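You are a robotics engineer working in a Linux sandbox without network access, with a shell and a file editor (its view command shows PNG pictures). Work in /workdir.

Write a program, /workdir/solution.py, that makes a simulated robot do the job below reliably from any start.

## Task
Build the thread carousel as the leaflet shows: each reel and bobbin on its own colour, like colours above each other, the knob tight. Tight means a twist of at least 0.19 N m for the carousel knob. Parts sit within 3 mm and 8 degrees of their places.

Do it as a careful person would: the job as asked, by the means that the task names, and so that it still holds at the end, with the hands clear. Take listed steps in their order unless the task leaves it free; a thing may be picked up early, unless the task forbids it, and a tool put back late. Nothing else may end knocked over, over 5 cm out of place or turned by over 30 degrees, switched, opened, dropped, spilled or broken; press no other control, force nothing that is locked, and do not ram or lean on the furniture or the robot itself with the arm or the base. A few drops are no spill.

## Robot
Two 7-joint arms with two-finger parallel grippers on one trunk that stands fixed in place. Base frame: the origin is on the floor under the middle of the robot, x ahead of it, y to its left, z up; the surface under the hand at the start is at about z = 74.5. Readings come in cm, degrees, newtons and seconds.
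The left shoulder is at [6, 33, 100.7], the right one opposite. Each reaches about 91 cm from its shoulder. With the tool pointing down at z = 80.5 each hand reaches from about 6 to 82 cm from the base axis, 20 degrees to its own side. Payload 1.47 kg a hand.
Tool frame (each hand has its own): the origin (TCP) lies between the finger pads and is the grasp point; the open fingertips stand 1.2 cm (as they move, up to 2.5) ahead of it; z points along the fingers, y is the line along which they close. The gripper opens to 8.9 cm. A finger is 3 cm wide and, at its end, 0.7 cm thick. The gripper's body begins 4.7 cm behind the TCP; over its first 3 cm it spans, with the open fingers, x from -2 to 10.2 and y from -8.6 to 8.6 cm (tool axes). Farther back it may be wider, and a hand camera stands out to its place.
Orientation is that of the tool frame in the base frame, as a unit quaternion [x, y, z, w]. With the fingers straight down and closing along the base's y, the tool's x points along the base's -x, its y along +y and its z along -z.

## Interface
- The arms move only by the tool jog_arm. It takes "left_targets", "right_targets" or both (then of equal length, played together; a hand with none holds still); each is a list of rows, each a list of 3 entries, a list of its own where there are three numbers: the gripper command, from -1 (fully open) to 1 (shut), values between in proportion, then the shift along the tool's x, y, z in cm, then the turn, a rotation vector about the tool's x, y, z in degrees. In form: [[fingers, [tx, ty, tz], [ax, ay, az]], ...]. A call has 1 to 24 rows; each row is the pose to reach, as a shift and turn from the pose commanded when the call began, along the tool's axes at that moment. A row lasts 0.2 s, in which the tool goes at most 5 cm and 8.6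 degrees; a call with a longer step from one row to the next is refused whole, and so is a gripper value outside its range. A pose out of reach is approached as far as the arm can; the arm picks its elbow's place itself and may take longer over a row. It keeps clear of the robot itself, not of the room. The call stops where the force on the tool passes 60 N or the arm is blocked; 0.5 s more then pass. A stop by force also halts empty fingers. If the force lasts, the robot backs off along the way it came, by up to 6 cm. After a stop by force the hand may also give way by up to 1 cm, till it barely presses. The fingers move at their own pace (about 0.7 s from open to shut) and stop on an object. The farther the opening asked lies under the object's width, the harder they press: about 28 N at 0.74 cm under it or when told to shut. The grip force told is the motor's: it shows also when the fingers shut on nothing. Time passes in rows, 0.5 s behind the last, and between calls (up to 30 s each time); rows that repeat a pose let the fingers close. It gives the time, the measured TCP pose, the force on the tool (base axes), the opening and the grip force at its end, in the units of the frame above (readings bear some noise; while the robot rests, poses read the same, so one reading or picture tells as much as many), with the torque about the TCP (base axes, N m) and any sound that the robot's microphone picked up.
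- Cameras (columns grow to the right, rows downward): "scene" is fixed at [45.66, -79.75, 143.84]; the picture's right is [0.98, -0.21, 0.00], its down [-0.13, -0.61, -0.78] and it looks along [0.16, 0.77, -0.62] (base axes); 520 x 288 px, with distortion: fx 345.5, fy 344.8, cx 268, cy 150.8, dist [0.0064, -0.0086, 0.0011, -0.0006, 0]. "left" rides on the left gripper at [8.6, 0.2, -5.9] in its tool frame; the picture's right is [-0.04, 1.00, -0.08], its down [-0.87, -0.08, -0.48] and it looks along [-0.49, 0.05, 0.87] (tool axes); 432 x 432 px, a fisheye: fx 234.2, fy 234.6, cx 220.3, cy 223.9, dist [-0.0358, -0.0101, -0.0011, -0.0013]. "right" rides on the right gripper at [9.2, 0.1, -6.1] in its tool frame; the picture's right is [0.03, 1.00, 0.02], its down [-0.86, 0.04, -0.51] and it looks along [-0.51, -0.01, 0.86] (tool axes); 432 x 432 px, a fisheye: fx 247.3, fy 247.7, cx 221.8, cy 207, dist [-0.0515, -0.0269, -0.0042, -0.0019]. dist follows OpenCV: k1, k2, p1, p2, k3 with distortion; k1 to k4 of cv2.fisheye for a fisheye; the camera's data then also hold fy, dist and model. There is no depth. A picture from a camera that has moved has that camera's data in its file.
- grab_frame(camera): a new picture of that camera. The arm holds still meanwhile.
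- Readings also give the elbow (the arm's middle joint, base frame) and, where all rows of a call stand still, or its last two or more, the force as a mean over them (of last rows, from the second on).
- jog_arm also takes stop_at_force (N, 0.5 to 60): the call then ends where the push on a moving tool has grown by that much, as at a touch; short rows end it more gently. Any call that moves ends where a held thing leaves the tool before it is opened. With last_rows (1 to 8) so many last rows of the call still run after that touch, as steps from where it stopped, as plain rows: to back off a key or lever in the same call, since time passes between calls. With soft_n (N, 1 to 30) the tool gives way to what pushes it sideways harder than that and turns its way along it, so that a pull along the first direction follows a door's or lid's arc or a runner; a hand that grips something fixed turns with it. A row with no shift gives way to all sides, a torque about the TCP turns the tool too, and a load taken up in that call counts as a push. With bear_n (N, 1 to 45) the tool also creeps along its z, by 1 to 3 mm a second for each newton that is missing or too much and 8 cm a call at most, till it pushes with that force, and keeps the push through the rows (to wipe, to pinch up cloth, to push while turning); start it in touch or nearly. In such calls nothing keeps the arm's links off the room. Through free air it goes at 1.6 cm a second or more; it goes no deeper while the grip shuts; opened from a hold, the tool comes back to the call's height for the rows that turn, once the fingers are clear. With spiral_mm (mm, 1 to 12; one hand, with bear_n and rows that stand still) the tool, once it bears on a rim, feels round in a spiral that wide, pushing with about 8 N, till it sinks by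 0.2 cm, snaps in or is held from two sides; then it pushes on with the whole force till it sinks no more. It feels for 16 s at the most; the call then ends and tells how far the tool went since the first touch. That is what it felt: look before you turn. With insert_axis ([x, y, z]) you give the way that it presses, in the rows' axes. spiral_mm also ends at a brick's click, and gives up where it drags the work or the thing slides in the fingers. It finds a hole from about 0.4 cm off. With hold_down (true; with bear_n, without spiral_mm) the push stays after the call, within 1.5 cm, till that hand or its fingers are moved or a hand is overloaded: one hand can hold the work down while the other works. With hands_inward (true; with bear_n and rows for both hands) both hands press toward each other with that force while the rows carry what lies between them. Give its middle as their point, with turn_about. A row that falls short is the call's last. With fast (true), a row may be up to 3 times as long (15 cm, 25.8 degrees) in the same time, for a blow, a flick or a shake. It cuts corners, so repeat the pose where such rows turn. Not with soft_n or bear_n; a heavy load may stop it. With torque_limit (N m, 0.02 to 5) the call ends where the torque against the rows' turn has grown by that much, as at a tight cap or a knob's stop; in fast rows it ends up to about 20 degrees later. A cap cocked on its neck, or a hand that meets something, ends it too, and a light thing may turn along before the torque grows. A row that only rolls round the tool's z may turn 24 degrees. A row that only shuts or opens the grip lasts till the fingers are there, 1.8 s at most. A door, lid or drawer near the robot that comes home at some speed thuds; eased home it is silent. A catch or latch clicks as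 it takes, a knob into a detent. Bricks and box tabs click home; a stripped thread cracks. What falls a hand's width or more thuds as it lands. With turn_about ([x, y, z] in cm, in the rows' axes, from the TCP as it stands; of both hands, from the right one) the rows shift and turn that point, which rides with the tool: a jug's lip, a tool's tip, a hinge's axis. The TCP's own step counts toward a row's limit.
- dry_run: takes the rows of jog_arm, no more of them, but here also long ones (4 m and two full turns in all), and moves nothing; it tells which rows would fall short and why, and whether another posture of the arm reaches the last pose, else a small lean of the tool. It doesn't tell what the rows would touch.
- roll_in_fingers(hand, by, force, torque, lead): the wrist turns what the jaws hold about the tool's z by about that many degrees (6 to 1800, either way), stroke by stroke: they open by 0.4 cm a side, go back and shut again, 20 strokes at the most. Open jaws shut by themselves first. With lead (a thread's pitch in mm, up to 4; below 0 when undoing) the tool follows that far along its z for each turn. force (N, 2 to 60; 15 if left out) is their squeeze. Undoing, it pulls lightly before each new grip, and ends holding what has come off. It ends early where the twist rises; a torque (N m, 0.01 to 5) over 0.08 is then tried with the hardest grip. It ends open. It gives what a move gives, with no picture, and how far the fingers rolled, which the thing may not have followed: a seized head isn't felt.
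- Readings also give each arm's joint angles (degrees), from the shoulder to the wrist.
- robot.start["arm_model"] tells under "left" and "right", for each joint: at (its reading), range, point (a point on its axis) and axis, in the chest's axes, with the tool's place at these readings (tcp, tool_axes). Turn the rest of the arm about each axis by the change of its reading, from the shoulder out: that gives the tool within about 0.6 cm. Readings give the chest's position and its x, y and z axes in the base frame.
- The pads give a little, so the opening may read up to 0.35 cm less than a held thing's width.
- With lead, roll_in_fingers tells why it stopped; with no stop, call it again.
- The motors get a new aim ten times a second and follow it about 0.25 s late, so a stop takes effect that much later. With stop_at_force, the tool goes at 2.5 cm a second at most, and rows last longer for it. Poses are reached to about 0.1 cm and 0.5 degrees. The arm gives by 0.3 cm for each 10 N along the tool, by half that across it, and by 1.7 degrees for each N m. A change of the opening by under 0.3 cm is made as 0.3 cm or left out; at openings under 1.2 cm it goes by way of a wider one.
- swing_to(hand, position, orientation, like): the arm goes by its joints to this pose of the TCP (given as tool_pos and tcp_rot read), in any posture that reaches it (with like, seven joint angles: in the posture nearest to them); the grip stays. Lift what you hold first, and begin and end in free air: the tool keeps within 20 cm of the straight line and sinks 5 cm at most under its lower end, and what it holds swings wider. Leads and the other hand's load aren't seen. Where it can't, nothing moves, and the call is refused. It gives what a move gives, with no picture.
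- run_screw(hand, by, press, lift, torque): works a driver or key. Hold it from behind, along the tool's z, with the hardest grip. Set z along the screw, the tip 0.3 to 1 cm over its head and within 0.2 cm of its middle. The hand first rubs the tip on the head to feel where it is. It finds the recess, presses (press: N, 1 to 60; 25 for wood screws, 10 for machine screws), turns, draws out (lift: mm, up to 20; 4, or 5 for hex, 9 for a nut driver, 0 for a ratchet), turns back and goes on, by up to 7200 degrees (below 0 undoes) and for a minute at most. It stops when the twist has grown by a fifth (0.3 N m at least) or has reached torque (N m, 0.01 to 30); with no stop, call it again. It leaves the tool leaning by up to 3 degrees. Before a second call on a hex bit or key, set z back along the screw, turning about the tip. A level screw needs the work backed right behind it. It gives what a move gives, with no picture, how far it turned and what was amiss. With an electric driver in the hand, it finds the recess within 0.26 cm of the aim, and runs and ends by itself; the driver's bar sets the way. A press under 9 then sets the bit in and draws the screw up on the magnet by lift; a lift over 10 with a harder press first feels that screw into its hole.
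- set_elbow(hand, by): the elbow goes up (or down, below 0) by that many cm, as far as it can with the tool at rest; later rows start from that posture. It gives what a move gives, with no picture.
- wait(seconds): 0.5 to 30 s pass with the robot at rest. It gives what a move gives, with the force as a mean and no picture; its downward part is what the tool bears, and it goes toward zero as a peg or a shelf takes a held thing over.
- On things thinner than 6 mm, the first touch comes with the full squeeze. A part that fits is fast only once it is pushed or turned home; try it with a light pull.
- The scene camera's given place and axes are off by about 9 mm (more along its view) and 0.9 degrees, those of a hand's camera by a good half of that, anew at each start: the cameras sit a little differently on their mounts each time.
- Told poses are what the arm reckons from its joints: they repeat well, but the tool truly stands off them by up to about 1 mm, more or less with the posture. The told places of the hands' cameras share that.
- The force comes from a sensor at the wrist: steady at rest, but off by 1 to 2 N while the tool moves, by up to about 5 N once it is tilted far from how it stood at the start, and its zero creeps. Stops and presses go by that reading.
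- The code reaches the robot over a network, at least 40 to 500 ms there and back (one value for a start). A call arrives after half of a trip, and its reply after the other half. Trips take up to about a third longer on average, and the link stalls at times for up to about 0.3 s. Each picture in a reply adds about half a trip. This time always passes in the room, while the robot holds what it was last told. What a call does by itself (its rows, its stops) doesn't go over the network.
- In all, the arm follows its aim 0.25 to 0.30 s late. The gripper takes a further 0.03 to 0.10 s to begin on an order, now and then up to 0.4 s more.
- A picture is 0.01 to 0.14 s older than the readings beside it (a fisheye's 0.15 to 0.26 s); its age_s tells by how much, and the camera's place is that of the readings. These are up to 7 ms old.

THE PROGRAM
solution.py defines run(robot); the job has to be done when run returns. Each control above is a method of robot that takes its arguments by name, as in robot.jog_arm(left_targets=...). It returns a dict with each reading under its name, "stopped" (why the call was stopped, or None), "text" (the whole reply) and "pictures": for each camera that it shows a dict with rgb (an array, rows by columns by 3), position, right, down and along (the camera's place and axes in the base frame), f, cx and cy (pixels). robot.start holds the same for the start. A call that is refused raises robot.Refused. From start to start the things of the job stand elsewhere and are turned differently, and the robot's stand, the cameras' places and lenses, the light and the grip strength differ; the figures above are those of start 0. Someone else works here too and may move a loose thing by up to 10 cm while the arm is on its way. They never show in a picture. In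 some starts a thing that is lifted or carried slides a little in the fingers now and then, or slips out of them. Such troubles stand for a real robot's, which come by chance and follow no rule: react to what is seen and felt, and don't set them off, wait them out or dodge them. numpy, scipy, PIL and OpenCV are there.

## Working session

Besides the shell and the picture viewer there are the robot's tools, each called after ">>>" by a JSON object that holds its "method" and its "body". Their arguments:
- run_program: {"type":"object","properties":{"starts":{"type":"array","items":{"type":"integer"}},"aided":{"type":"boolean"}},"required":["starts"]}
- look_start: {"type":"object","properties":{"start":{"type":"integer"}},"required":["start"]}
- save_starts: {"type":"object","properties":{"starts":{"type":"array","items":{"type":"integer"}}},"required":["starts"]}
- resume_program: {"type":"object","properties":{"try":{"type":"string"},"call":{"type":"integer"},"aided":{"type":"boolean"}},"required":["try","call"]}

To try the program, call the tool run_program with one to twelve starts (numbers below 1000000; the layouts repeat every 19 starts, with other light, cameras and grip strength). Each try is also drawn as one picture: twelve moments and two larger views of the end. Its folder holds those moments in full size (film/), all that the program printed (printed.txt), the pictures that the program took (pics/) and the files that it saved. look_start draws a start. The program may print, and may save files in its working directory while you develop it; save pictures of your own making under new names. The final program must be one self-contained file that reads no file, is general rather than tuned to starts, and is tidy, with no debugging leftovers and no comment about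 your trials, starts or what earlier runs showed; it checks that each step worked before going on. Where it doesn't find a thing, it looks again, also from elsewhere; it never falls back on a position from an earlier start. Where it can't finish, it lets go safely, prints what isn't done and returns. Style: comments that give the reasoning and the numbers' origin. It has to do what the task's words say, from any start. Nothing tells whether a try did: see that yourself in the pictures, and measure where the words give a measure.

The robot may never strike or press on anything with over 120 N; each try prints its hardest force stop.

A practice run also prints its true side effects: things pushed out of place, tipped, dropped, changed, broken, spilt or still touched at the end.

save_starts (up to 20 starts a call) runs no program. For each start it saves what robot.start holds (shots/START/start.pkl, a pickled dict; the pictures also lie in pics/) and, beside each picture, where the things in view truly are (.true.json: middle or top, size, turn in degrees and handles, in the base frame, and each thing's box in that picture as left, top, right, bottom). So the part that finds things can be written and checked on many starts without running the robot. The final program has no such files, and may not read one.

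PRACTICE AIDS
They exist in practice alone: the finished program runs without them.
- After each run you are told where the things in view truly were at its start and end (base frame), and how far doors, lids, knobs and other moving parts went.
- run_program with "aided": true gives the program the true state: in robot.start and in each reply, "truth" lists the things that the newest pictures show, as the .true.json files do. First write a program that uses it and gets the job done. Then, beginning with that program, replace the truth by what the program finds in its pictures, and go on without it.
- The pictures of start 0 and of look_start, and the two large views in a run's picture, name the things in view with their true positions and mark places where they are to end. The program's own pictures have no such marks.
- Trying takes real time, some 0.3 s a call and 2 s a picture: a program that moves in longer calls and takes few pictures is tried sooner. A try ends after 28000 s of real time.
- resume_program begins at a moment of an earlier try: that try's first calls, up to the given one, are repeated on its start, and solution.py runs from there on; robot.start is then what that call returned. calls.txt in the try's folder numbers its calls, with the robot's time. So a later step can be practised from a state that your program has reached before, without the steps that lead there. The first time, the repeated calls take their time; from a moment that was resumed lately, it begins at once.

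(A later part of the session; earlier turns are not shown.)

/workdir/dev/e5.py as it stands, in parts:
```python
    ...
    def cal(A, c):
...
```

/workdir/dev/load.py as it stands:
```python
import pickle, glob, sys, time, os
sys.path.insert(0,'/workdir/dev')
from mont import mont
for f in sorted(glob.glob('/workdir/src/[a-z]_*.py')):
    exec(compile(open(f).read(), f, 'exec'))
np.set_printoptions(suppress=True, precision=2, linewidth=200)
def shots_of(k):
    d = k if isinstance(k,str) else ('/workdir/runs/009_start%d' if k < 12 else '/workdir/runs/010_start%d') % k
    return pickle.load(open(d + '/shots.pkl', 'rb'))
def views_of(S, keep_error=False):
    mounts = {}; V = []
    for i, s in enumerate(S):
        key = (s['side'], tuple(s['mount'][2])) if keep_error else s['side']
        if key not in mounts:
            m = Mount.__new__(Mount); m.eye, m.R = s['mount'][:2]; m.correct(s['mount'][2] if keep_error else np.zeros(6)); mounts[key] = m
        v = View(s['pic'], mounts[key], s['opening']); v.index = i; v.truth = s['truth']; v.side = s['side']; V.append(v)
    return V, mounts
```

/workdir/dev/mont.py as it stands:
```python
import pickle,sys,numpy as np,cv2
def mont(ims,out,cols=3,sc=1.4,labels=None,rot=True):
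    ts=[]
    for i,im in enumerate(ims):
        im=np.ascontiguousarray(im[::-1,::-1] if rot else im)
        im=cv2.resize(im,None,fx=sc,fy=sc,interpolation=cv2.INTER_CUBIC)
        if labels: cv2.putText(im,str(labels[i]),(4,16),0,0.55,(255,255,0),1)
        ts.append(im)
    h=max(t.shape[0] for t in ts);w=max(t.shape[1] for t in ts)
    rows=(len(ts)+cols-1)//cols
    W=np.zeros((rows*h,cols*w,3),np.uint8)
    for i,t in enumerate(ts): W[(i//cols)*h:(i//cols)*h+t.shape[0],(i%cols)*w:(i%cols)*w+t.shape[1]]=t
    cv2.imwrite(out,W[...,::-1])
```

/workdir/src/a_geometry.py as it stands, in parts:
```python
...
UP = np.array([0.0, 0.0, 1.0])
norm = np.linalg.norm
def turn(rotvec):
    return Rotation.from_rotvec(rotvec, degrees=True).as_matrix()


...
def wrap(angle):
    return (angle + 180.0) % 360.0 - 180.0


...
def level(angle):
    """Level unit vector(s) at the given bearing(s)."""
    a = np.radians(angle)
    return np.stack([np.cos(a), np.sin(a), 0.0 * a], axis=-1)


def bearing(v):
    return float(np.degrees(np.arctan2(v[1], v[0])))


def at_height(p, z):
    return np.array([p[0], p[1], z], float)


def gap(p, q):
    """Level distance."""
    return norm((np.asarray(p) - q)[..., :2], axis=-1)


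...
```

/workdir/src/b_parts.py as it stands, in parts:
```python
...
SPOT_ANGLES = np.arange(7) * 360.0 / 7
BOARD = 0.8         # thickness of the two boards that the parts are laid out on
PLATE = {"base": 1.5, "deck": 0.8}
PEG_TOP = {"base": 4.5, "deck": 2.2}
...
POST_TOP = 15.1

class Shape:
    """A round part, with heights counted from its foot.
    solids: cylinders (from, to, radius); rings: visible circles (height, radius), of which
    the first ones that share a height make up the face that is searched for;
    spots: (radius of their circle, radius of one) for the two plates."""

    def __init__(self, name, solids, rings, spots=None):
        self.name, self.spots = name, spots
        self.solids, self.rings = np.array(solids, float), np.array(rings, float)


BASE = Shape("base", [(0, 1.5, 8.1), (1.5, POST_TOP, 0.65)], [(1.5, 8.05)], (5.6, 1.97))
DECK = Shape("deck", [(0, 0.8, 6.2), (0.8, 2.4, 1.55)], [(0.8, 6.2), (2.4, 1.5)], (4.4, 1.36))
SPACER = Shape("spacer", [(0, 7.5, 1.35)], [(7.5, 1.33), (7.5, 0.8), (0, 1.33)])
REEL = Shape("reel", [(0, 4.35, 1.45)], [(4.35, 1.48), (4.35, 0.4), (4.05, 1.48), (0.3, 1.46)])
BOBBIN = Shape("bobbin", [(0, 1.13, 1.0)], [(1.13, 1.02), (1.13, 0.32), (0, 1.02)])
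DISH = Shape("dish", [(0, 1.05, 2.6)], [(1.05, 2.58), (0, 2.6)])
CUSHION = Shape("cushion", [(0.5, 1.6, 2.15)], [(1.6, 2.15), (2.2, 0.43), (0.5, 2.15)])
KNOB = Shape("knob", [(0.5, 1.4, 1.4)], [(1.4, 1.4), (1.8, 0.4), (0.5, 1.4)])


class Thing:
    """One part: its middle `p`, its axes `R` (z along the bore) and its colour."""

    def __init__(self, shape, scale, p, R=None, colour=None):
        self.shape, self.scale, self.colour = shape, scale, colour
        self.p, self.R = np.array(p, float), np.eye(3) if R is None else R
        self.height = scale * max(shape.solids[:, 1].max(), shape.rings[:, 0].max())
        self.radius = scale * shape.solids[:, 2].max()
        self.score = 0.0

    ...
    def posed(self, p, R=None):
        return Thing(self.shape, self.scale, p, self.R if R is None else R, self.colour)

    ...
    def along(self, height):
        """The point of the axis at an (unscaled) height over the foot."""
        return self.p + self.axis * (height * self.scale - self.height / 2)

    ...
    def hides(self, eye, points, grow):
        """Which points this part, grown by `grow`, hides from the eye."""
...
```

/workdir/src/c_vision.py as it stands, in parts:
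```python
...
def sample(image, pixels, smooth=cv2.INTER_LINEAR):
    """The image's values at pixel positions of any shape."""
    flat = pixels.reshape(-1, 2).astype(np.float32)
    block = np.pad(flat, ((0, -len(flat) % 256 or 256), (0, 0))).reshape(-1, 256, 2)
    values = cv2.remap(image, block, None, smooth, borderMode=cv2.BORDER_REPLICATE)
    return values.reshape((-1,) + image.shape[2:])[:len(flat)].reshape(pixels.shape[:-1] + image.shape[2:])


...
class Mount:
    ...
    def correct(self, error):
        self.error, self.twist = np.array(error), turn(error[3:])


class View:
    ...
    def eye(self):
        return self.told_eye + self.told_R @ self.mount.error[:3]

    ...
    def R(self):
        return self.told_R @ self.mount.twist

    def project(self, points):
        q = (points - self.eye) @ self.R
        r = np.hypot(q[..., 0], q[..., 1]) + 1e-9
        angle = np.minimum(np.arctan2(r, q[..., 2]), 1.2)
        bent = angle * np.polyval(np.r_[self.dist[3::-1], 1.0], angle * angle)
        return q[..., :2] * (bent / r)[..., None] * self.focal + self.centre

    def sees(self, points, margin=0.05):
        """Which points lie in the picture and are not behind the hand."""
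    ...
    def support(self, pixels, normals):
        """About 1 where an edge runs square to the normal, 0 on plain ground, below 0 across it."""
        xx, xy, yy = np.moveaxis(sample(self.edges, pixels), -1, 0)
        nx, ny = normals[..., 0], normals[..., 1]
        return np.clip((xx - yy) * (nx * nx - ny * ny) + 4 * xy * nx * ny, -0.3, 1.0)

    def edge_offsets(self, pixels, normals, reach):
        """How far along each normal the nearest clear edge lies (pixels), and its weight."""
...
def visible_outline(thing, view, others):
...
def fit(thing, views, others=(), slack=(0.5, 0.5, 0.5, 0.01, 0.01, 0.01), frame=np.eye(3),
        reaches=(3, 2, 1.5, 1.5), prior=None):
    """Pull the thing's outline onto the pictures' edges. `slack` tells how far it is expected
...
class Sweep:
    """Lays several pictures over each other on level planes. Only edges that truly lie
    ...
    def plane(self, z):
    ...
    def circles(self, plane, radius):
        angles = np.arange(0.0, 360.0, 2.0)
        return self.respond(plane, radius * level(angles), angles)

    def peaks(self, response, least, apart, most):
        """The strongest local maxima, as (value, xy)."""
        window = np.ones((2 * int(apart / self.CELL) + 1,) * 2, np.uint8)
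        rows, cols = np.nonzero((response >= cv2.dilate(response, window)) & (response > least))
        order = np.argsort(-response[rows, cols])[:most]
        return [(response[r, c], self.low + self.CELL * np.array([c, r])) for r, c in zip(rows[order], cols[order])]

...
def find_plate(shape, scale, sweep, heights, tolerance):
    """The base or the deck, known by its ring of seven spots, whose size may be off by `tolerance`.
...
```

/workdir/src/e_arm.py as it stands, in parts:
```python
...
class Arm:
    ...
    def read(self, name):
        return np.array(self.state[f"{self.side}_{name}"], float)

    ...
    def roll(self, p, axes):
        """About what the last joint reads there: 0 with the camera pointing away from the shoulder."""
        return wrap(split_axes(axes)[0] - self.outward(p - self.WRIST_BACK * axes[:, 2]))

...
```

```bash
cd /workdir && sed -i 's/PLATE = {"base": 1.5, "deck": 0.8}/PLATE = {"base": 1.57, "deck": 0.85}/' src/b_parts.py && cat >> src/c_vision.py <<'EOF'

def spot_pixels(plate, view):
    """Where the middle of each spot shows in the picture, and how much of its rim vouches for that."""
    angles = np.arange(0.0, 360.0, 8.0)
    found = []
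    for spot in plate.spots():
        points = spot + plate.shape.spots[1] * plate.scale * level(angles) @ plate.R.T
        pixels, normals = view.normals(points, level(angles + 90) @ plate.R.T)
        offsets, weight = view.edge_offsets(pixels, normals, 2)
        weight = weight * (view.sees(points) & ~plate.hides(view.eye, points + 0.3 * UP, 0.15))
        # The rim may also swell, so that blur doesn't shift the middle of a half-hidden spot.
        rows, shift = np.c_[normals, np.ones(len(angles))], np.zeros(3)
        for _ in range(4):
            w = weight / (1 + ((offsets - rows @ shift) / 0.3) ** 2)
            shift = np.linalg.solve(rows.T @ (rows * w[:, None]) + 0.1 * np.eye(3), rows.T @ (w * offsets))
        found.append(np.r_[view.project(spot) + shift[:2], w.mean()])
    return np.array(found)


def calibrate(views, plates):
    """Find the camera's error on its mount from several views of the base, each with the base as
    that view alone shows it. Gives the base, with the kit's scale, and each view's misfit in cm."""
    mount, yaw = views[0].mount, bearing(plates[-1].R[:, 0])
    seen = [np.roll(spot_pixels(plate, view), round(wrap(bearing(plate.R[:, 0]) - yaw) * 7 / 360), axis=0)
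            for view, plate in zip(views, plates)]

    def misfit(x):
        # The mount is off by about 0.5 cm and 0.5 degrees, each told pose by a few tenths of a mm.
        mount.correct(x[:6])
        spots = x[6:9] + BASE.spots[0] * x[10] * level(x[9] + SPOT_ANGLES)
        pixels = [(view.project(spots + wobble) - s[:, :2]) * s[:, 2:] / 0.08
                  for view, s, wobble in zip(views, seen, x[11:].reshape(-1, 3))]
        return np.r_[x[:6] / 0.5, np.ravel(pixels), x[11:] / 0.03]

    start = np.r_[mount.error, plates[-1].along(PLATE["base"]), yaw, 1.0, np.zeros(3 * len(views))]
    x = least_squares(misfit, start, loss="soft_l1", f_scale=2.0, x_scale="jac", max_nfev=80).x
    mount.correct(x[:6])
    base = Thing(BASE, x[10], x[6:9], turn(x[9] * UP))
    return base.posed(2 * x[6:9] - base.along(PLATE["base"])), norm(x[11:].reshape(-1, 3), axis=1)

EOF
cat > dev/t_cal3.py <<'EOF'
exec(open('/workdir/dev/load.py').read())
CAL={}
for k in range(19):
    S=shots_of(k); CAL[k]={}
    for side,idx in (('right',range(0,7)),('left',range(13,19))):
        V,M=views_of([S[i] for i in idx]); t0=time.time()
        tb=lambda v: np.array([t for t in v.truth if t['name']=='carousel base'][0]['centre'])
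        P=[find_plate(BASE,1,Sweep([v],tb(v)-20,tb(v)+20),[76.1],.12) for v in V]
        b,mis=calibrate(V,P)
        if mis.max()>.15:
            print('  redo',mis); keep=[i for i in range(len(V)) if mis[i]<.15]
            V=[V[i] for i in keep]; P=[fit(b,[v],slack=(1,1,1,2,2,2)) for v in V]; b,mis=calibrate(V,P)
        print(k,side,round(time.time()-t0,1),M[side].error,round(b.scale,3),b.along(0),round(mis.max(),2))
        CAL[k][side]=(M[side].error,b.scale,b.along(0)[2],b.p,b.R)
pickle.dump(CAL,open('dev/cal.pkl','wb'))
EOF
python3 dev/t_cal3.py
```

```text
0 right 1.1 [ 0.43  0.09 -0.4  -0.59 -0.18 -0.11] 1.003 [71.18 -4.55 74.5 ] 0.03
0 left 0.9 [ 0.29  0.25  0.19  0.23  0.64 -0.05] 1.001 [71.19 -4.62 74.42] 0.1
1 right 1.1 [ 0.65  0.74  1.43 -0.12 -0.15 -0.39] 1.021 [58.11 -0.84 74.65] 0.04
1 left 0.9 [ 0.87  0.32 -0.19 -0.38  0.43 -0.01] 1.013 [58.14 -0.77 74.63] 0.04
  redo [7.17 0.24 0.31 0.08 0.32 0.25 0.7 ]
2 right 1.2 [ 0.    0.    0.   -0.26 -0.23  0.02] 0.994 [73.03 -7.88 75.02] 0.0
2 left 0.9 [ 0.12  0.01  0.16 -0.16  0.14  0.21] 1.029 [73.25 -7.7  74.27] 0.04
3 right 1.0 [0.03 0.09 0.08 0.08 0.57 0.15] 0.974 [66.81 -7.5  73.79] 0.05
3 left 0.9 [-0.36 -0.15 -0.13  0.51 -0.18 -0.04] 0.971 [66.8  -7.54 73.79] 0.07
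4 right 1.0 [-0.65 -0.06 -0.1   0.3   0.34 -0.13] 1.034 [65.31 -0.82 75.19] 0.04
4 left 0.8 [ 0.1  -0.25  0.53 -0.44  0.28  0.02] 1.035 [65.37 -0.78 74.99] 0.05
5 right 1.0 [-0.04  0.1  -0.41 -0.12 -0.32 -0.09] 0.961 [59.18  3.66 75.53] 0.09
5 left 0.8 [ 0.14  0.66  0.3  -0.07 -0.05  0.37] 0.97 [59.13  3.71 75.57] 0.03
6 right 1.0 [-0.12  0.38  0.79  0.05  0.44  0.18] 0.999 [61.36 -7.79 74.59] 0.03
6 left 0.8 [-0.31  0.27  0.23 -0.24  0.06  0.67] 1.002 [61.26 -7.88 74.62] 0.03
7 right 1.0 [ 1.06  0.73  0.33 -0.65  0.28  0.04] 0.977 [65.5  -4.62 73.96] 0.06
7 left 0.8 [ 0.36  0.44  0.73 -0.34 -0.61  0.4 ] 0.975 [65.48 -4.75 73.94] 0.05
8 right 1.0 [ 0.56 -0.1  -0.38  0.07 -0.17  0.09] 1.016 [62.13 11.44 74.55] 0.09
8 left 0.8 [-0.07  0.08 -0.32 -0.28  0.11  0.61] 1.013 [62.24 11.38 74.45] 0.04
9 right 1.0 [ 0.23 -0.31  0.35  0.2  -0.37 -0.  ] 0.996 [ 66.52 -14.09  74.27] 0.03
9 left 0.9 [ 0.41 -0.   -0.27 -0.26  0.37  0.17] 0.992 [ 66.5  -14.09  74.27] 0.04
10 right 1.0 [-0.56 -0.15  0.4  -0.25  0.57  0.21] 1.003 [57.02 -1.26 74.91] 0.05
10 left 0.8 [ 0.16  0.24 -0.28  0.3   0.    0.25] 1.004 [57.09 -1.22 74.7 ] 0.05
11 right 1.0 [-0.26  0.25 -0.06 -0.35 -0.17 -0.3 ] 1.003 [59.77  5.73 75.53] 0.05
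11 left 0.8 [ 0.22 -0.31 -0.25  0.2  -0.05 -0.25] 1.0 [59.75  5.74 75.46] 0.03
12 right 1.0 [ 0.4   0.1   0.65 -0.54  0.35 -0.44] 1.033 [64.99 -6.13 75.05] 0.04
12 left 0.8 [ 0.23  0.27 -0.51 -0.48  0.39  0.19] 1.029 [64.84 -6.3  75.07] 0.1
13 right 1.0 [-0.15 -0.71  0.47  0.42  0.4   0.04] 1.001 [55.38 -1.7  74.26] 0.02
13 left 0.8 [-0.06  0.86  0.56 -0.2   0.53 -0.02] 1.0 [55.43 -1.75 74.3 ] 0.05
14 right 1.0 [-0.2   0.04 -0.45 -0.31 -0.52 -0.11] 0.994 [58.01 -7.49 74.44] 0.05
14 left 0.8 [-0.22 -0.31  0.8   0.32 -0.12 -0.14] 0.991 [57.97 -7.54 74.34] 0.05
15 right 1.0 [ 0.71  0.31  1.12 -0.21  0.56  0.24] 0.991 [65.97  4.79 75.29] 0.04
15 left 0.8 [ 0.59  0.31  0.02 -0.42  0.27  0.15] 0.987 [65.96  4.88 75.36] 0.03
16 right 1.0 [ 0.3   0.05 -0.58  0.17  0.24  0.11] 0.969 [57.98 -0.23 73.98] 0.03
16 left 0.8 [ 0.09 -0.05 -0.21 -0.05  0.03 -0.1 ] 0.966 [57.98 -0.22 73.98] 0.02
17 right 0.9 [-0.19 -0.14  0.13 -0.38  0.6   0.26] 1.021 [73.36 -9.3  75.4 ] 0.03
17 left 0.8 [-0.03 -0.06 -0.48 -0.22  0.3   0.03] 1.022 [73.38 -9.32 75.31] 0.03
  redo [8.   2.47 0.31 0.04 0.16 0.05 0.16]
18 right 1.0 [-0.13 -0.41 -0.04 -0.38  0.06 -0.26] 0.959 [ 66.03 -12.97  74.01] 0.0
18 left 0.8 [-0.1   0.17  0.39  0.59  0.14  0.34] 0.964 [ 66.09 -13.03  74.13] 0.09
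```

```bash
cd /workdir && python3 - <<'EOF'
s=open('dev/t_cal3.py').read()
s=s.replace("('right',range(0,7))","('right',range(2 if k in (2,18) else 0,7))").replace("        print(k,side,","        if k in (2,18): print(k,side,")
open('dev/t_cal3.py','w').write(s)
EOF
python3 dev/t_cal3.py
cat >> dev/load.py <<'EOF'
def survey_of(k, side):
    CAL=pickle.load(open('/workdir/dev/cal.pkl','rb'))[k][side]
    S=shots_of(k); idx=range(2,13) if side=='right' else range(13,25)
    V,M=views_of([S[i] for i in idx]); M[side].correct(CAL[0])
    return V, CAL[1], CAL[2], Thing(BASE,CAL[1],CAL[3],CAL[4])
def truth_things(T,scale):
    out=[]
    for t in T:
        n=t['name']; sh=REEL if 'reel' in n else BOBBIN if 'machine' in n else SPACER if 'spacer' in n else BASE if 'base' in n else DECK if 'deck' in n else DISH if 'dish' in n else CUSHION if 'cushion' in n else KNOB if 'knob' in n else None
        if sh is None: continue
        th=Thing(sh,scale,t['centre'],turn((t['yaw']-90)*UP),n.split()[0] if sh in (REEL,BOBBIN) else None); th.true_tilt=t['tilt']; th.raw=t; out.append(th)
    return out
def draw(view,things,sc=2,col=(0,255,255),others=()):
    im=cv2.resize(np.clip(view.rgb*1.15,0,255).astype(np.uint8),None,fx=sc,fy=sc,interpolation=cv2.INTER_CUBIC)
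    for t in things:
        P,_,_=visible_outline(t,view,others)
        for u in (view.project(P)+.5)*sc-.5: cv2.circle(im,(int(u[0]*16),int(u[1]*16)),10,col,-1,cv2.LINE_AA,4)
    return im
EOF
cat > dev/t_shape.py <<'EOF'
exec(open('/workdir/dev/load.py').read())
acc={}
H={'reel':np.arange(-.5,4.9,.04),'bobbin':np.arange(-.5,1.7,.04),'spacer':np.arange(-.5,8,.04)}
Rr=np.arange(.15,1.9,.03)
for k in range(0,19,2):
    V,s,tz,b=survey_of(k,'left'); V=V[6:]
    T=truth_things(V[-1].truth,s)
    for t in T:
        if t.shape is BASE or t.true_tilt>2: continue
        oth=[o for o in T if o is not t]
        f=fit(t,V,oth,slack=(.2,.2,.03,.01,.01,.01),reaches=(1.5,1.5)); n=t.shape.name
        for v in V:
            if gap(v.eye,f.p)>20 or not v.sees(f.p[None])[0] or any(o.hides(v.eye,f.p[None],1.2)[0] for o in oth): continue
            toward=bearing(v.eye-f.p)
            for nm,ang in (('near',toward+np.arange(-70,71,14.)),('far',toward+180+np.arange(-70,71,14.))):
                P=f.along(0)+s*(H[n][:,None,None,None]*UP+Rr[None,:,None,None]*level(ang))
                px,nr=v.normals(P,np.broadcast_to(level(ang+90),P.shape))
                a=acc.setdefault((n,nm),[0,0]); a[0]=a[0]+v.support(px,nr).mean(2); a[1]+=1
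ims=[]
for (n,nm),(a,c) in sorted(acc.items()):
    a=a/c; im=cv2.applyColorMap(np.clip(a*290,0,255).astype(np.uint8),cv2.COLORMAP_TURBO)[::-1,:,::-1]
    ims.append(im); pk=(a>=cv2.dilate(a.astype(np.float32),np.ones((5,5)))-1e-6)&(a>.25)
    print(n,nm,c,[(round(H[n][i],2),round(Rr[j],2),round(float(a[i,j]),2)) for i,j in zip(*np.nonzero(pk))])
mont(ims,'view/m.png',cols=6,sc=3,rot=False)
EOF
python3 dev/t_shape.py | sed 's/np.float64//g'
```

```text
2 right 0.7 [-0.02  0.42 -0.43 -0.35 -0.03  0.02] 1.032 [73.3  -7.86 74.21] 0.03
2 left 0.8 [ 0.12  0.01  0.16 -0.16  0.14  0.21] 1.029 [73.25 -7.7  74.27] 0.04
18 right 0.7 [-0.15 -0.56 -0.02 -0.63  0.23 -0.19] 0.954 [ 66.02 -13.    74.13] 0.04
18 left 0.9 [-0.1   0.17  0.39  0.59  0.14  0.34] 0.964 [ 66.09 -13.03  74.13] 0.09
bobbin far 242 [((1.14), (0.27), 0.87), ((1.14), (0.99), 0.8)]
bobbin near 242 [((-0.1), (0.99), 0.57), ((1.02), (0.27), 0.89), ((1.14), (0.99), 0.75)]
reel far 238 [((4.3), (1.47), 0.85), ((4.34), (0.36), 0.92)]
reel near 238 [((0.26), (1.47), 0.59), ((4.18), (1.47), 0.85), ((4.26), (0.39), 0.95)]
spacer far 35 [((7.42), (0.75), 0.95), ((7.54), (1.32), 0.68)]
spacer near 35 [((0.02), (1.35), 0.5), ((7.38), (1.29), 0.64), ((7.46), (0.72), 0.97)]
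```

View /workdir/view/m.png

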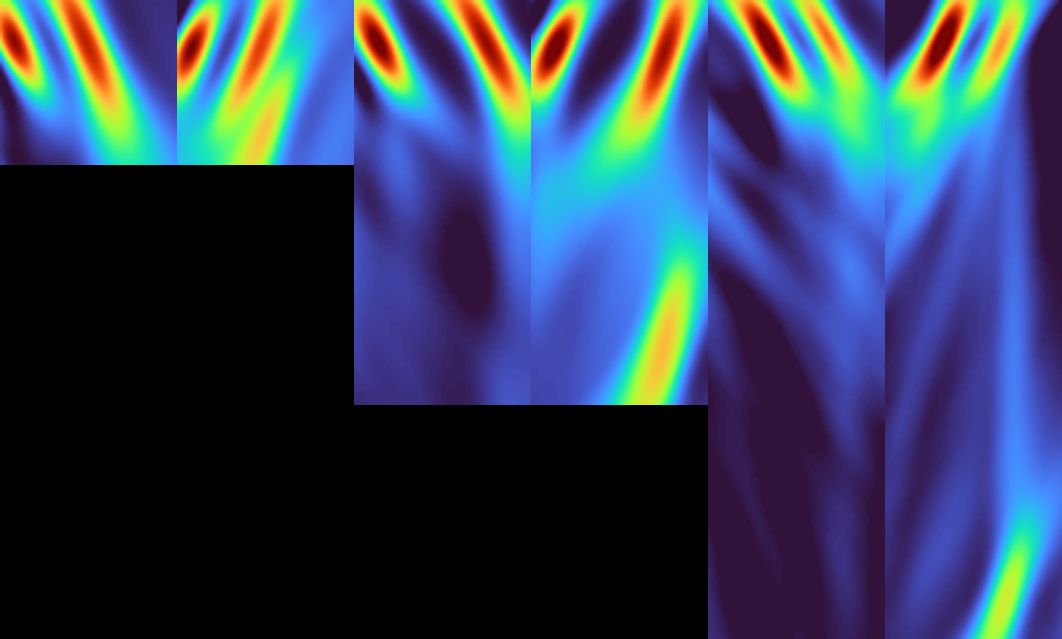

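```bash
cd /workdir && cat > dev/t_mos.py <<'EOF'
exec(open('/workdir/dev/load.py').read())
ims=[]
X,Y=np.meshgrid(np.arange(95,22,-.2),np.arange(58,-62,-.2),indexing='ij')
for k in range(19):
    best=np.full(X.shape,1e9); out=np.zeros(X.shape+(3,))
    for side in ('right','left'):
        V,s,tz,b=survey_of(k,side); P=np.dstack([X,Y,0*X+tz+1])
        for v in V:
            d=gap(P,v.eye)+1e9*~v.sees(P,.6); m=(d<best)&(d<1e8); out[m]=sample(v.rgb,v.project(P))[m]; best[m]=d[m]
    ims.append(out.astype(np.uint8))
mont(ims[:9],'view/m.png',cols=3,sc=1,rot=False,labels=range(9)); mont(ims[9:],'view/m2.png',cols=3,sc=1,rot=False,labels=range(9,19))
EOF
python3 dev/t_mos.py
```

```text
(no output)
```

View /workdir/view/m.png

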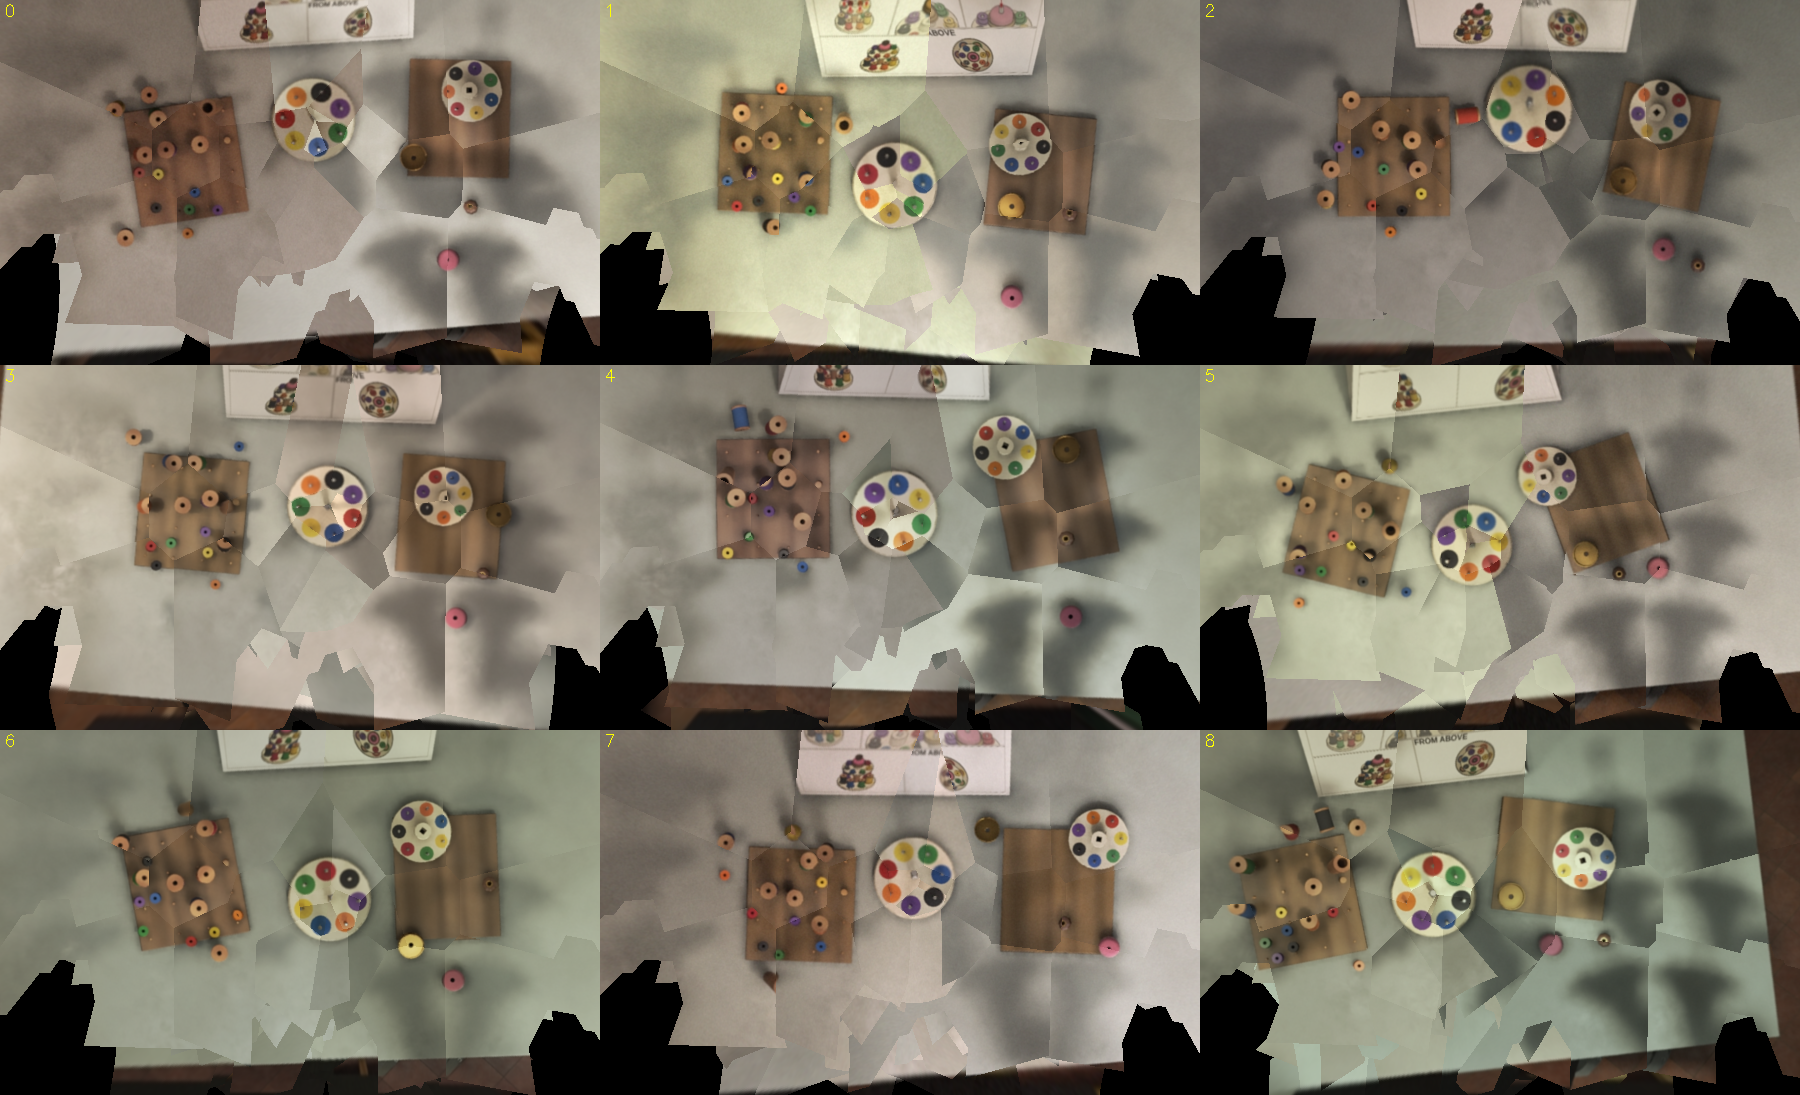

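View /workdir/view/m2.png

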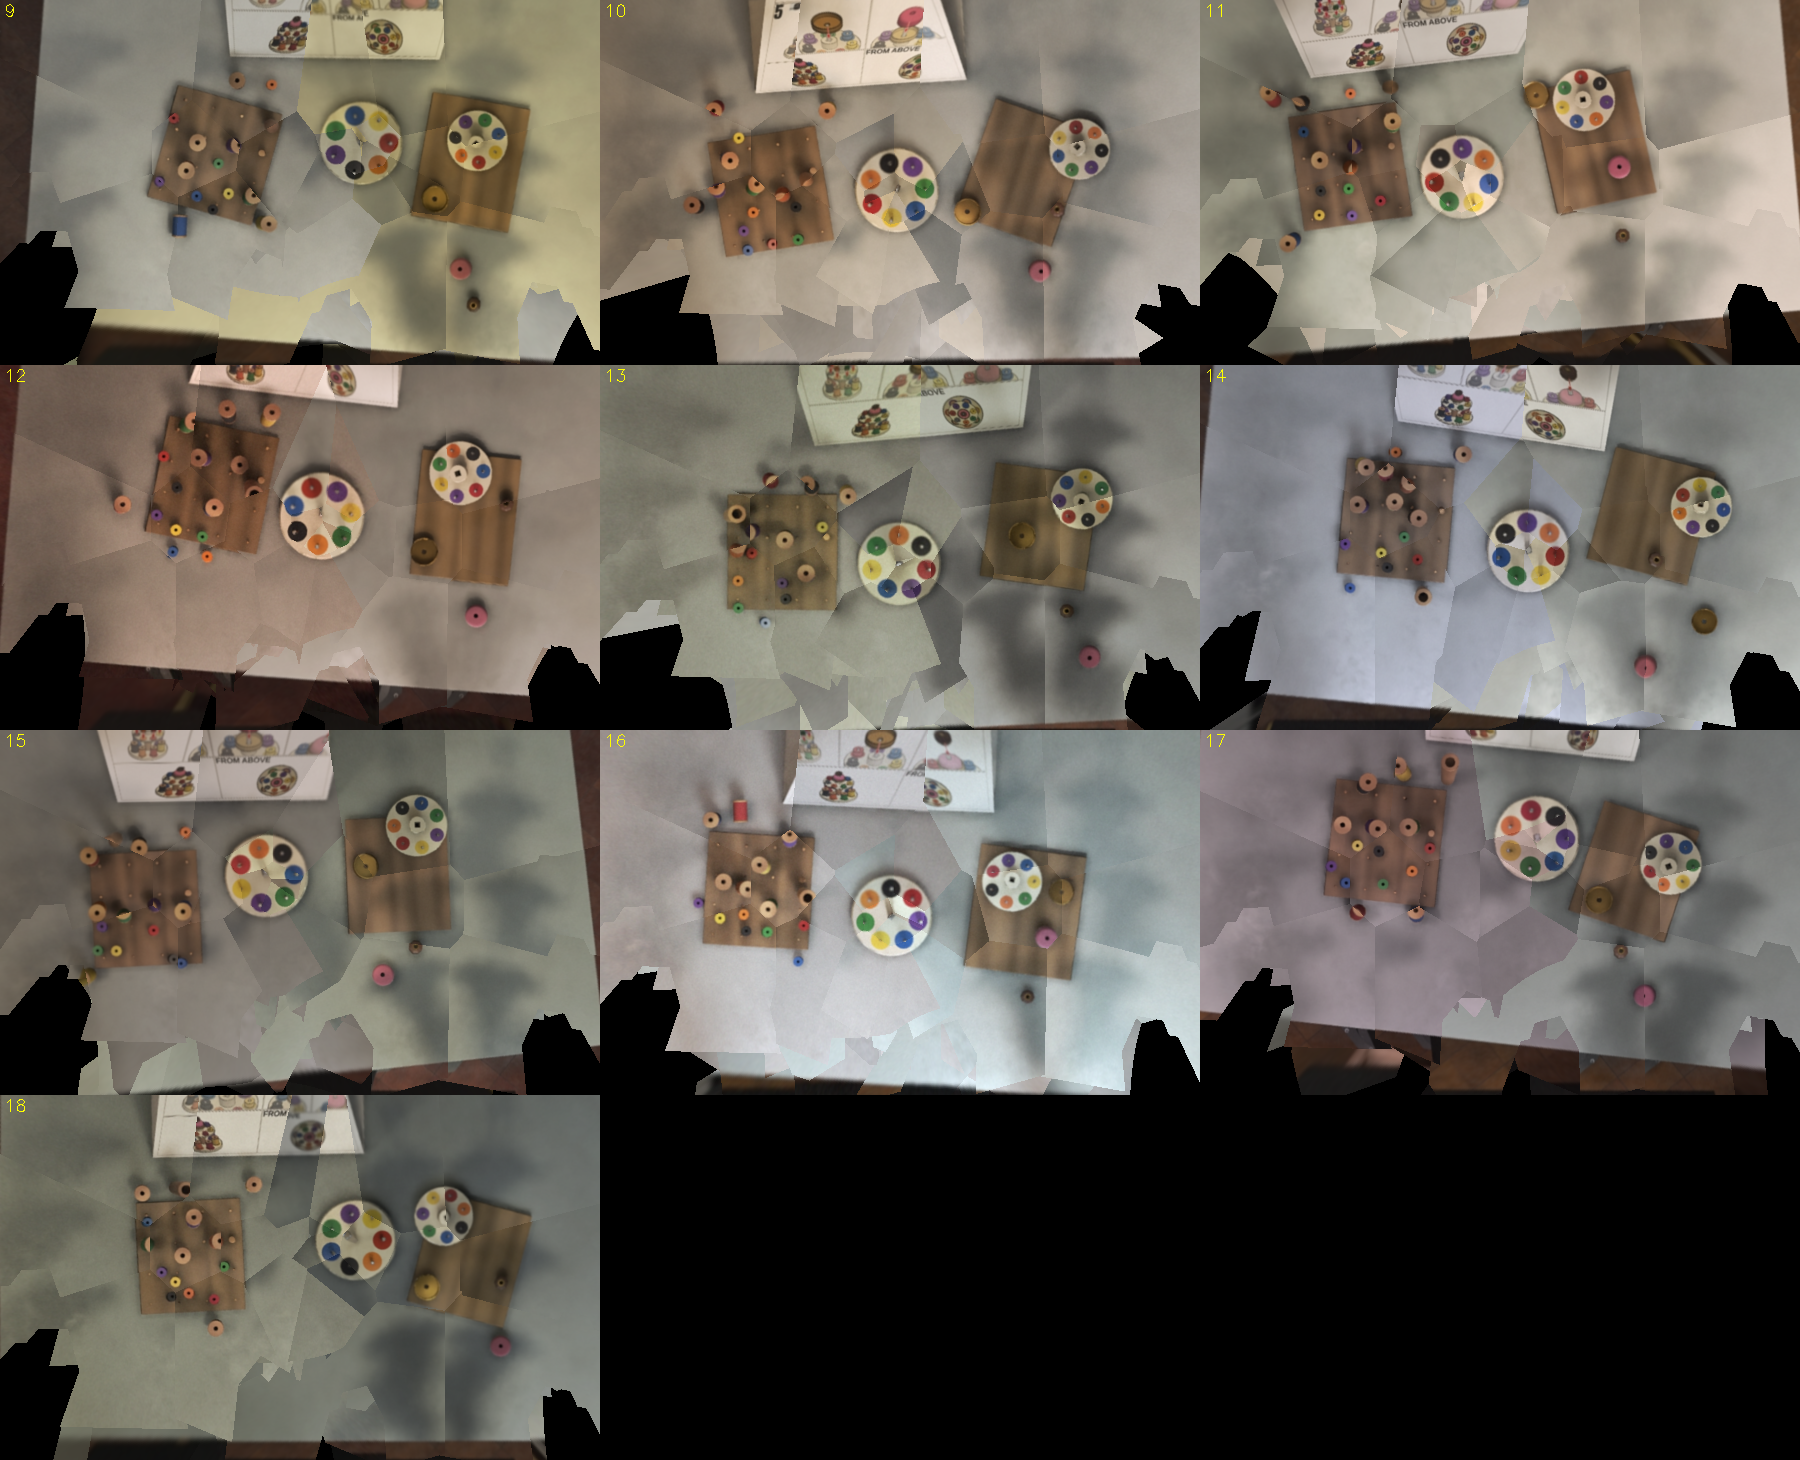

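```bash
cd /workdir && python3 - <<'EOF'
s=open('src/b_parts.py').read()
a=s.index('class Shape:'); b=s.index('class Thing:')
s=s[:a]+'''class Shape:
    """A round part, with heights counted from its foot.
    solids: cylinders (from, to, radius); rings: the circles (height, radius) that show as
    edges, the upper rim and the bore first; spots: (radius of their circle, radius of one)."""

    def __init__(self, name, height, width, solids, rings, spots=None):
        self.name, self.height, self.width, self.spots = name, height, width, spots
        self.solids, self.rings = np.array(solids, float), np.array(rings, float)


BASE = Shape("base", POST_TOP, 16.3, [(0, 1.55, 8.1), (1.55, POST_TOP, 0.65)], [(1.55, 8.05)], (5.6, 1.97))
DECK = Shape("deck", 2.4, 12.4, [(0, 0.8, 6.2), (0.8, 2.4, 1.5)], [(0.8, 6.2), (2.4, 1.5)], (4.4, 1.36))
SPACER = Shape("spacer", 7.5, 2.65, [(0, 7.48, 1.33)], [(7.48, 1.31), (7.48, 0.75), (0.02, 1.33), (0.02, 0.75)])
REEL = Shape("reel", 4.35, 2.97, [(0.15, 4.26, 1.45)], [(4.26, 1.47), (4.31, 0.38), (0.17, 1.47), (0.04, 0.38)])
BOBBIN = Shape("bobbin", 1.13, 2.0, [(0, 1.13, 0.99)], [(1.13, 0.99), (1.12, 0.28), (0, 1.0), (0.01, 0.28)])
DISH = Shape("dish", 1.05, 5.19, [(0, 1.05, 2.6)], [(1.05, 2.58), (1.05, 0.46), (0, 2.6)])
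CUSHION = Shape("cushion", 2.2, 4.29, [(0.5, 1.6, 2.15)], [(1.6, 2.15), (2.2, 0.43), (0.5, 2.15)])
KNOB = Shape("knob", 1.8, 2.79, [(0.5, 1.4, 1.4)], [(1.4, 1.4), (1.8, 0.4), (0.5, 1.4)])


'''+s[b:]
s=s.replace('''        self.height = scale * max(shape.solids[:, 1].max(), shape.rings[:, 0].max())
        self.radius = scale * shape.solids[:, 2].max()
''','''        self.height, self.radius = scale * shape.height, scale * shape.width / 2
''')
open('src/b_parts.py','w').write(s)
EOF
cat > dev/t_det.py <<'EOF'
exec(open('/workdir/dev/load.py').read())
def standing(shape, scale, sweep, floors, most):
    found=[]
    for floor in floors:
        response=np.mean([sweep.circles(sweep.plane(floor+h*scale), r*scale) for h,r in shape.rings[:2]],axis=0)
        for value,xy in sweep.peaks(response,.2,1.0,most):
            found.append((value,Thing(shape,scale,at_height(xy,floor+scale*shape.height/2))))
    return sorted(found,key=lambda f:-f[0])
POS={}; ims=[]
for k in range(19):
    V,s,tz,b=survey_of(k,'right'); V=V[-6:]; t0=time.time()
    sw=Sweep(V,(28,-58),(90,-8)); d=find_plate(DECK,s,sw,[tz+.85,tz+1.65],.05); POS[k]={'deck':d}
    line=f'{k} deck {d.p} {d.along(0)[2]-tz:.2f} {d.tilt:.1f} {d.score:.2f}'
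    for sh in (DISH,CUSHION,KNOB):
        c=[(v,fit(t,V,[d,b],slack=(.3,.3,.3,.01,.01,.01))) for v,t in standing(sh,s,sw,[tz,tz+.8],10) if gap(t.p,d.p)>6.5 and gap(t.p,b.p)>8.5 and all(gap(t.p,o.p)>2 for o in POS[k].values())][:6]
        c.sort(key=lambda f:-f[1].score); v,t=c[0]; POS[k][sh.name]=t
        line+=f' | {sh.name} {t.p[:2].round(1)} {t.along(0)[2]-tz:.2f} {v:.2f} {t.score:.2f} ({max([0]+[o.score for _,o in c if gap(o.p,t.p)>1]):.2f})'
        if k%2==0:
          for w in sorted(V,key=lambda w:gap(w.eye,t.p)+99*(not w.sees(t.p[None],1)[0]))[:3:2]:
            u=w.project(t.p).astype(int); ims.append(cv2.getRectSubPix(w.rgb.astype(np.uint8),(60,60),(int(u[0]),int(u[1]))))
    print(line)
pickle.dump({k:{n:(t.p,t.R) for n,t in d.items()} for k,d in POS.items()},open('dev/pos.pkl','wb'))
mont(ims,'view/m.png',cols=12,sc=2.5,rot=False)
EOF
python3 dev/t_det.py
```

```text
0 deck [ 76.87 -36.2   76.35] 0.65 0.3 0.86 | dish [ 63.5 -24.6] 0.67 0.37 0.52 (0.34) | cushion [ 43.2 -31.6] -0.04 0.70 0.74 (0.20) | knob [ 53.7 -36.1] 0.15 0.66 0.74 (0.23)
1 deck [ 66.26 -25.93  76.65] 0.77 0.4 0.89 | dish [ 53.8 -24.3] 0.83 0.43 0.49 (0.35) | cushion [ 35.9 -24.3] -0.05 0.35 0.72 (0.20) | knob [ 52.  -36.1] 1.01 0.52 0.49 (0.18)
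2 deck [ 72.74 -33.89  76.23] 0.78 0.7 0.87 | dish [ 59.  -26.4] 0.82 0.34 0.43 (0.21) | cushion [ 45.2 -34.7] 0.04 0.61 0.58 (0.22) | knob [ 42.1 -41.5] 0.18 0.32 0.56 (0.24)
3 deck [ 68.81 -30.63  75.7 ] 0.74 0.8 0.89 | dish [ 65.1 -41.7] 0.76 0.46 0.55 (0.41) | cushion [ 44.5 -33.2] -0.04 0.69 0.70 (0.25) | knob [ 53.3 -38.7] 1.04 0.57 0.57 (0.20)
4 deck [ 78.51 -22.77  76.92] 0.49 0.3 0.86 | dish [ 78.2 -35.2] 0.34 0.37 0.52 (0.32) | cushion [ 44.8 -36.2] -0.27 0.60 0.68 (0.20) | knob [ 60.4 -35.5] 0.81 0.50 0.59 (0.23)
5 deck [ 72.82 -11.43  77.21] 0.53 0.4 0.89 | dish [ 57.3 -19.2] 0.66 0.37 0.52 (0.33) | cushion [ 54.6 -33.5] -0.28 0.54 0.67 (0.13) | knob [ 53.4 -25.7] -0.09 0.51 0.74 (0.00)
6 deck [ 74.79 -26.14  76.29] 0.50 0.2 0.92 | dish [ 52.1 -24.1] 0.01 0.65 0.56 (0.33) | cushion [ 45.  -32.6] -0.17 0.63 0.65 (0.31) | knob [ 64.1 -40. ] 0.76 0.49 0.51 (0.00)
7 deck [ 73.24 -41.72  75.74] 0.60 0.2 0.85 | dish [ 75.2 -19.3] -0.18 0.35 0.57 (0.27) | cushion [ 51.6 -43.8] 0.50 0.53 0.58 (0.19) | knob [ 56.5 -34.9] 0.81 0.42 0.50 (0.19)Traceback (most recent call last):
  File "/workdir/dev/t_det.py", line 16, in <module>
    c.sort(key=lambda f:-f[1].score); v,t=c[0]; POS[k][sh.name]=t
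                                          ~^^^
IndexError: list index out of range
```

View /workdir/view/m.png

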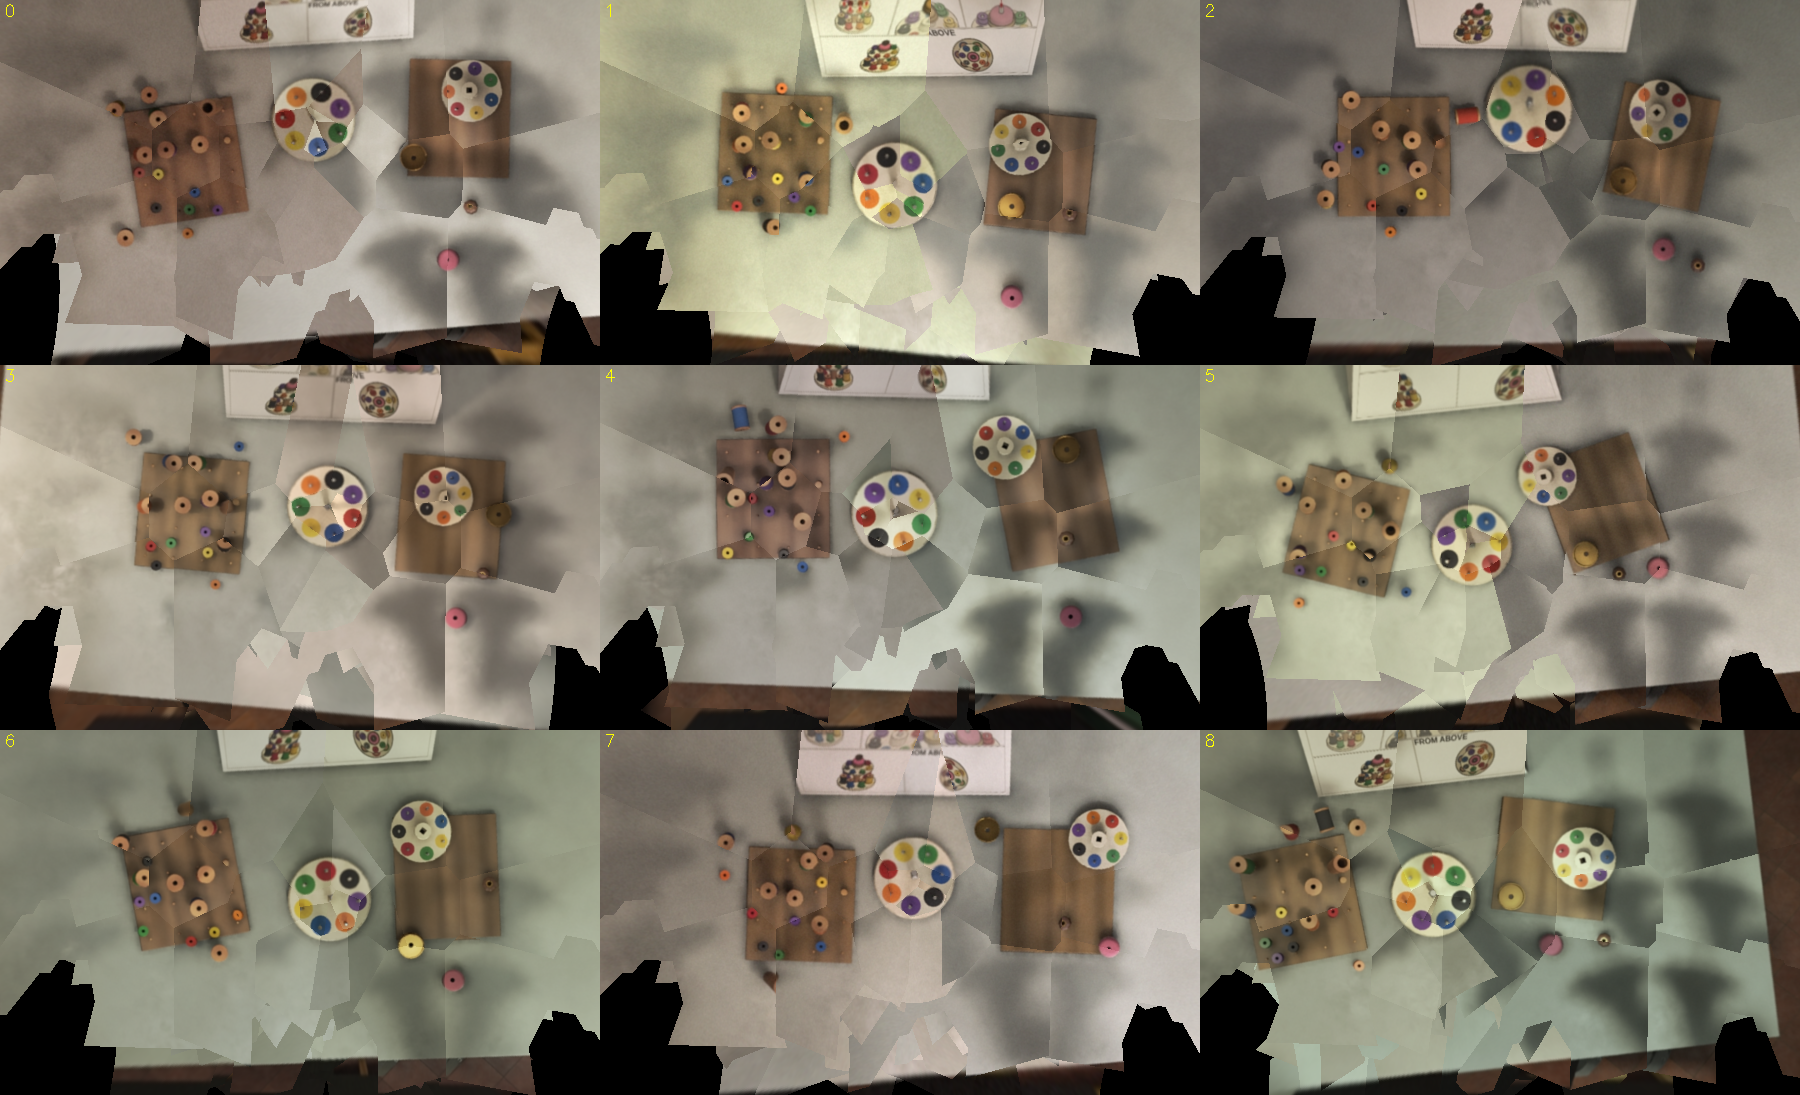

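```bash
cd /workdir && sed -i 's/for sh in (DISH,CUSHION,KNOB):/for sh in (CUSHION,KNOB,DISH):/; s/^    print(line)/    if k>7: print(line)/' dev/t_det.py && python3 dev/t_det.py && cat > dev/t_shape2.py <<'EOF'
exec(open('/workdir/dev/load.py').read())
POS=pickle.load(open('dev/pos.pkl','rb')); acc={}
Hh=np.arange(-.5,2.9,.04); Rr=np.arange(.15,3,.03)
for k in range(0,19):
    V,s,tz,b=survey_of(k,'right'); V=V[-6:]
    for sh in (DISH,CUSHION,KNOB,DECK):
        f=Thing(sh,s,*POS[k][sh.name]); z=f.along(0)[2]-tz; f=f.posed(f.p+UP*((0.8 if z>.35 else 0)-z),np.eye(3))
        for v in V:
            if gap(v.eye,f.p)>24 or not v.sees(f.p[None],1.5)[0]: continue
            toward=bearing(v.eye-f.p)
            for n,off in ((sh.name,0),)+((('deckrim',4.5),) if sh is DECK else ()):
              for nm,ang in (('near',toward+np.arange(-70,71,14.)),('far',toward+180+np.arange(-70,71,14.))):
                P=f.along(0)+s*(Hh[:,None,None,None]*UP+(off+Rr[None,:,None,None])*level(ang))
                px,nr=v.normals(P,np.broadcast_to(level(ang+90),P.shape))
                a=acc.setdefault((n,nm),[0,0]); a[0]=a[0]+v.support(px,nr).mean(2); a[1]+=1
ims=[]
for (n,nm),(a,c) in sorted(acc.items()):
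    a=a/c; im=cv2.applyColorMap(np.clip(a*290,0,255).astype(np.uint8),cv2.COLORMAP_TURBO)[::-1,:,::-1]
    ims.append(im); pk=(a>=cv2.dilate(a.astype(np.float32),np.ones((7,7)))-1e-6)&(a>.25)
    print(n,nm,c,[(round(Hh[i],2),round(Rr[j],2),round(float(a[i,j]),2)) for i,j in zip(*np.nonzero(pk))])
mont(ims,'view/m2.png',cols=10,sc=1.9,rot=False)
a=cv2.imread('view/m.png');b=cv2.imread('view/m2.png'); cv2.imwrite('view/m.png',np.vstack([a,cv2.resize(b,(a.shape[1],b.shape[0]))]))
EOF
python3 dev/t_shape2.py | sed 's/np.float64//g'
```

```text
Traceback (most recent call last):
  File "/workdir/dev/t_det.py", line 16, in <module>
    c.sort(key=lambda f:-f[1].score); v,t=c[0]; POS[k][sh.name]=t
                                          ~^^^
IndexError: list index out of range
python3.13: can't open file '/workdir/dev/t_shape2.py': [Errno 2] No such file or directory
```

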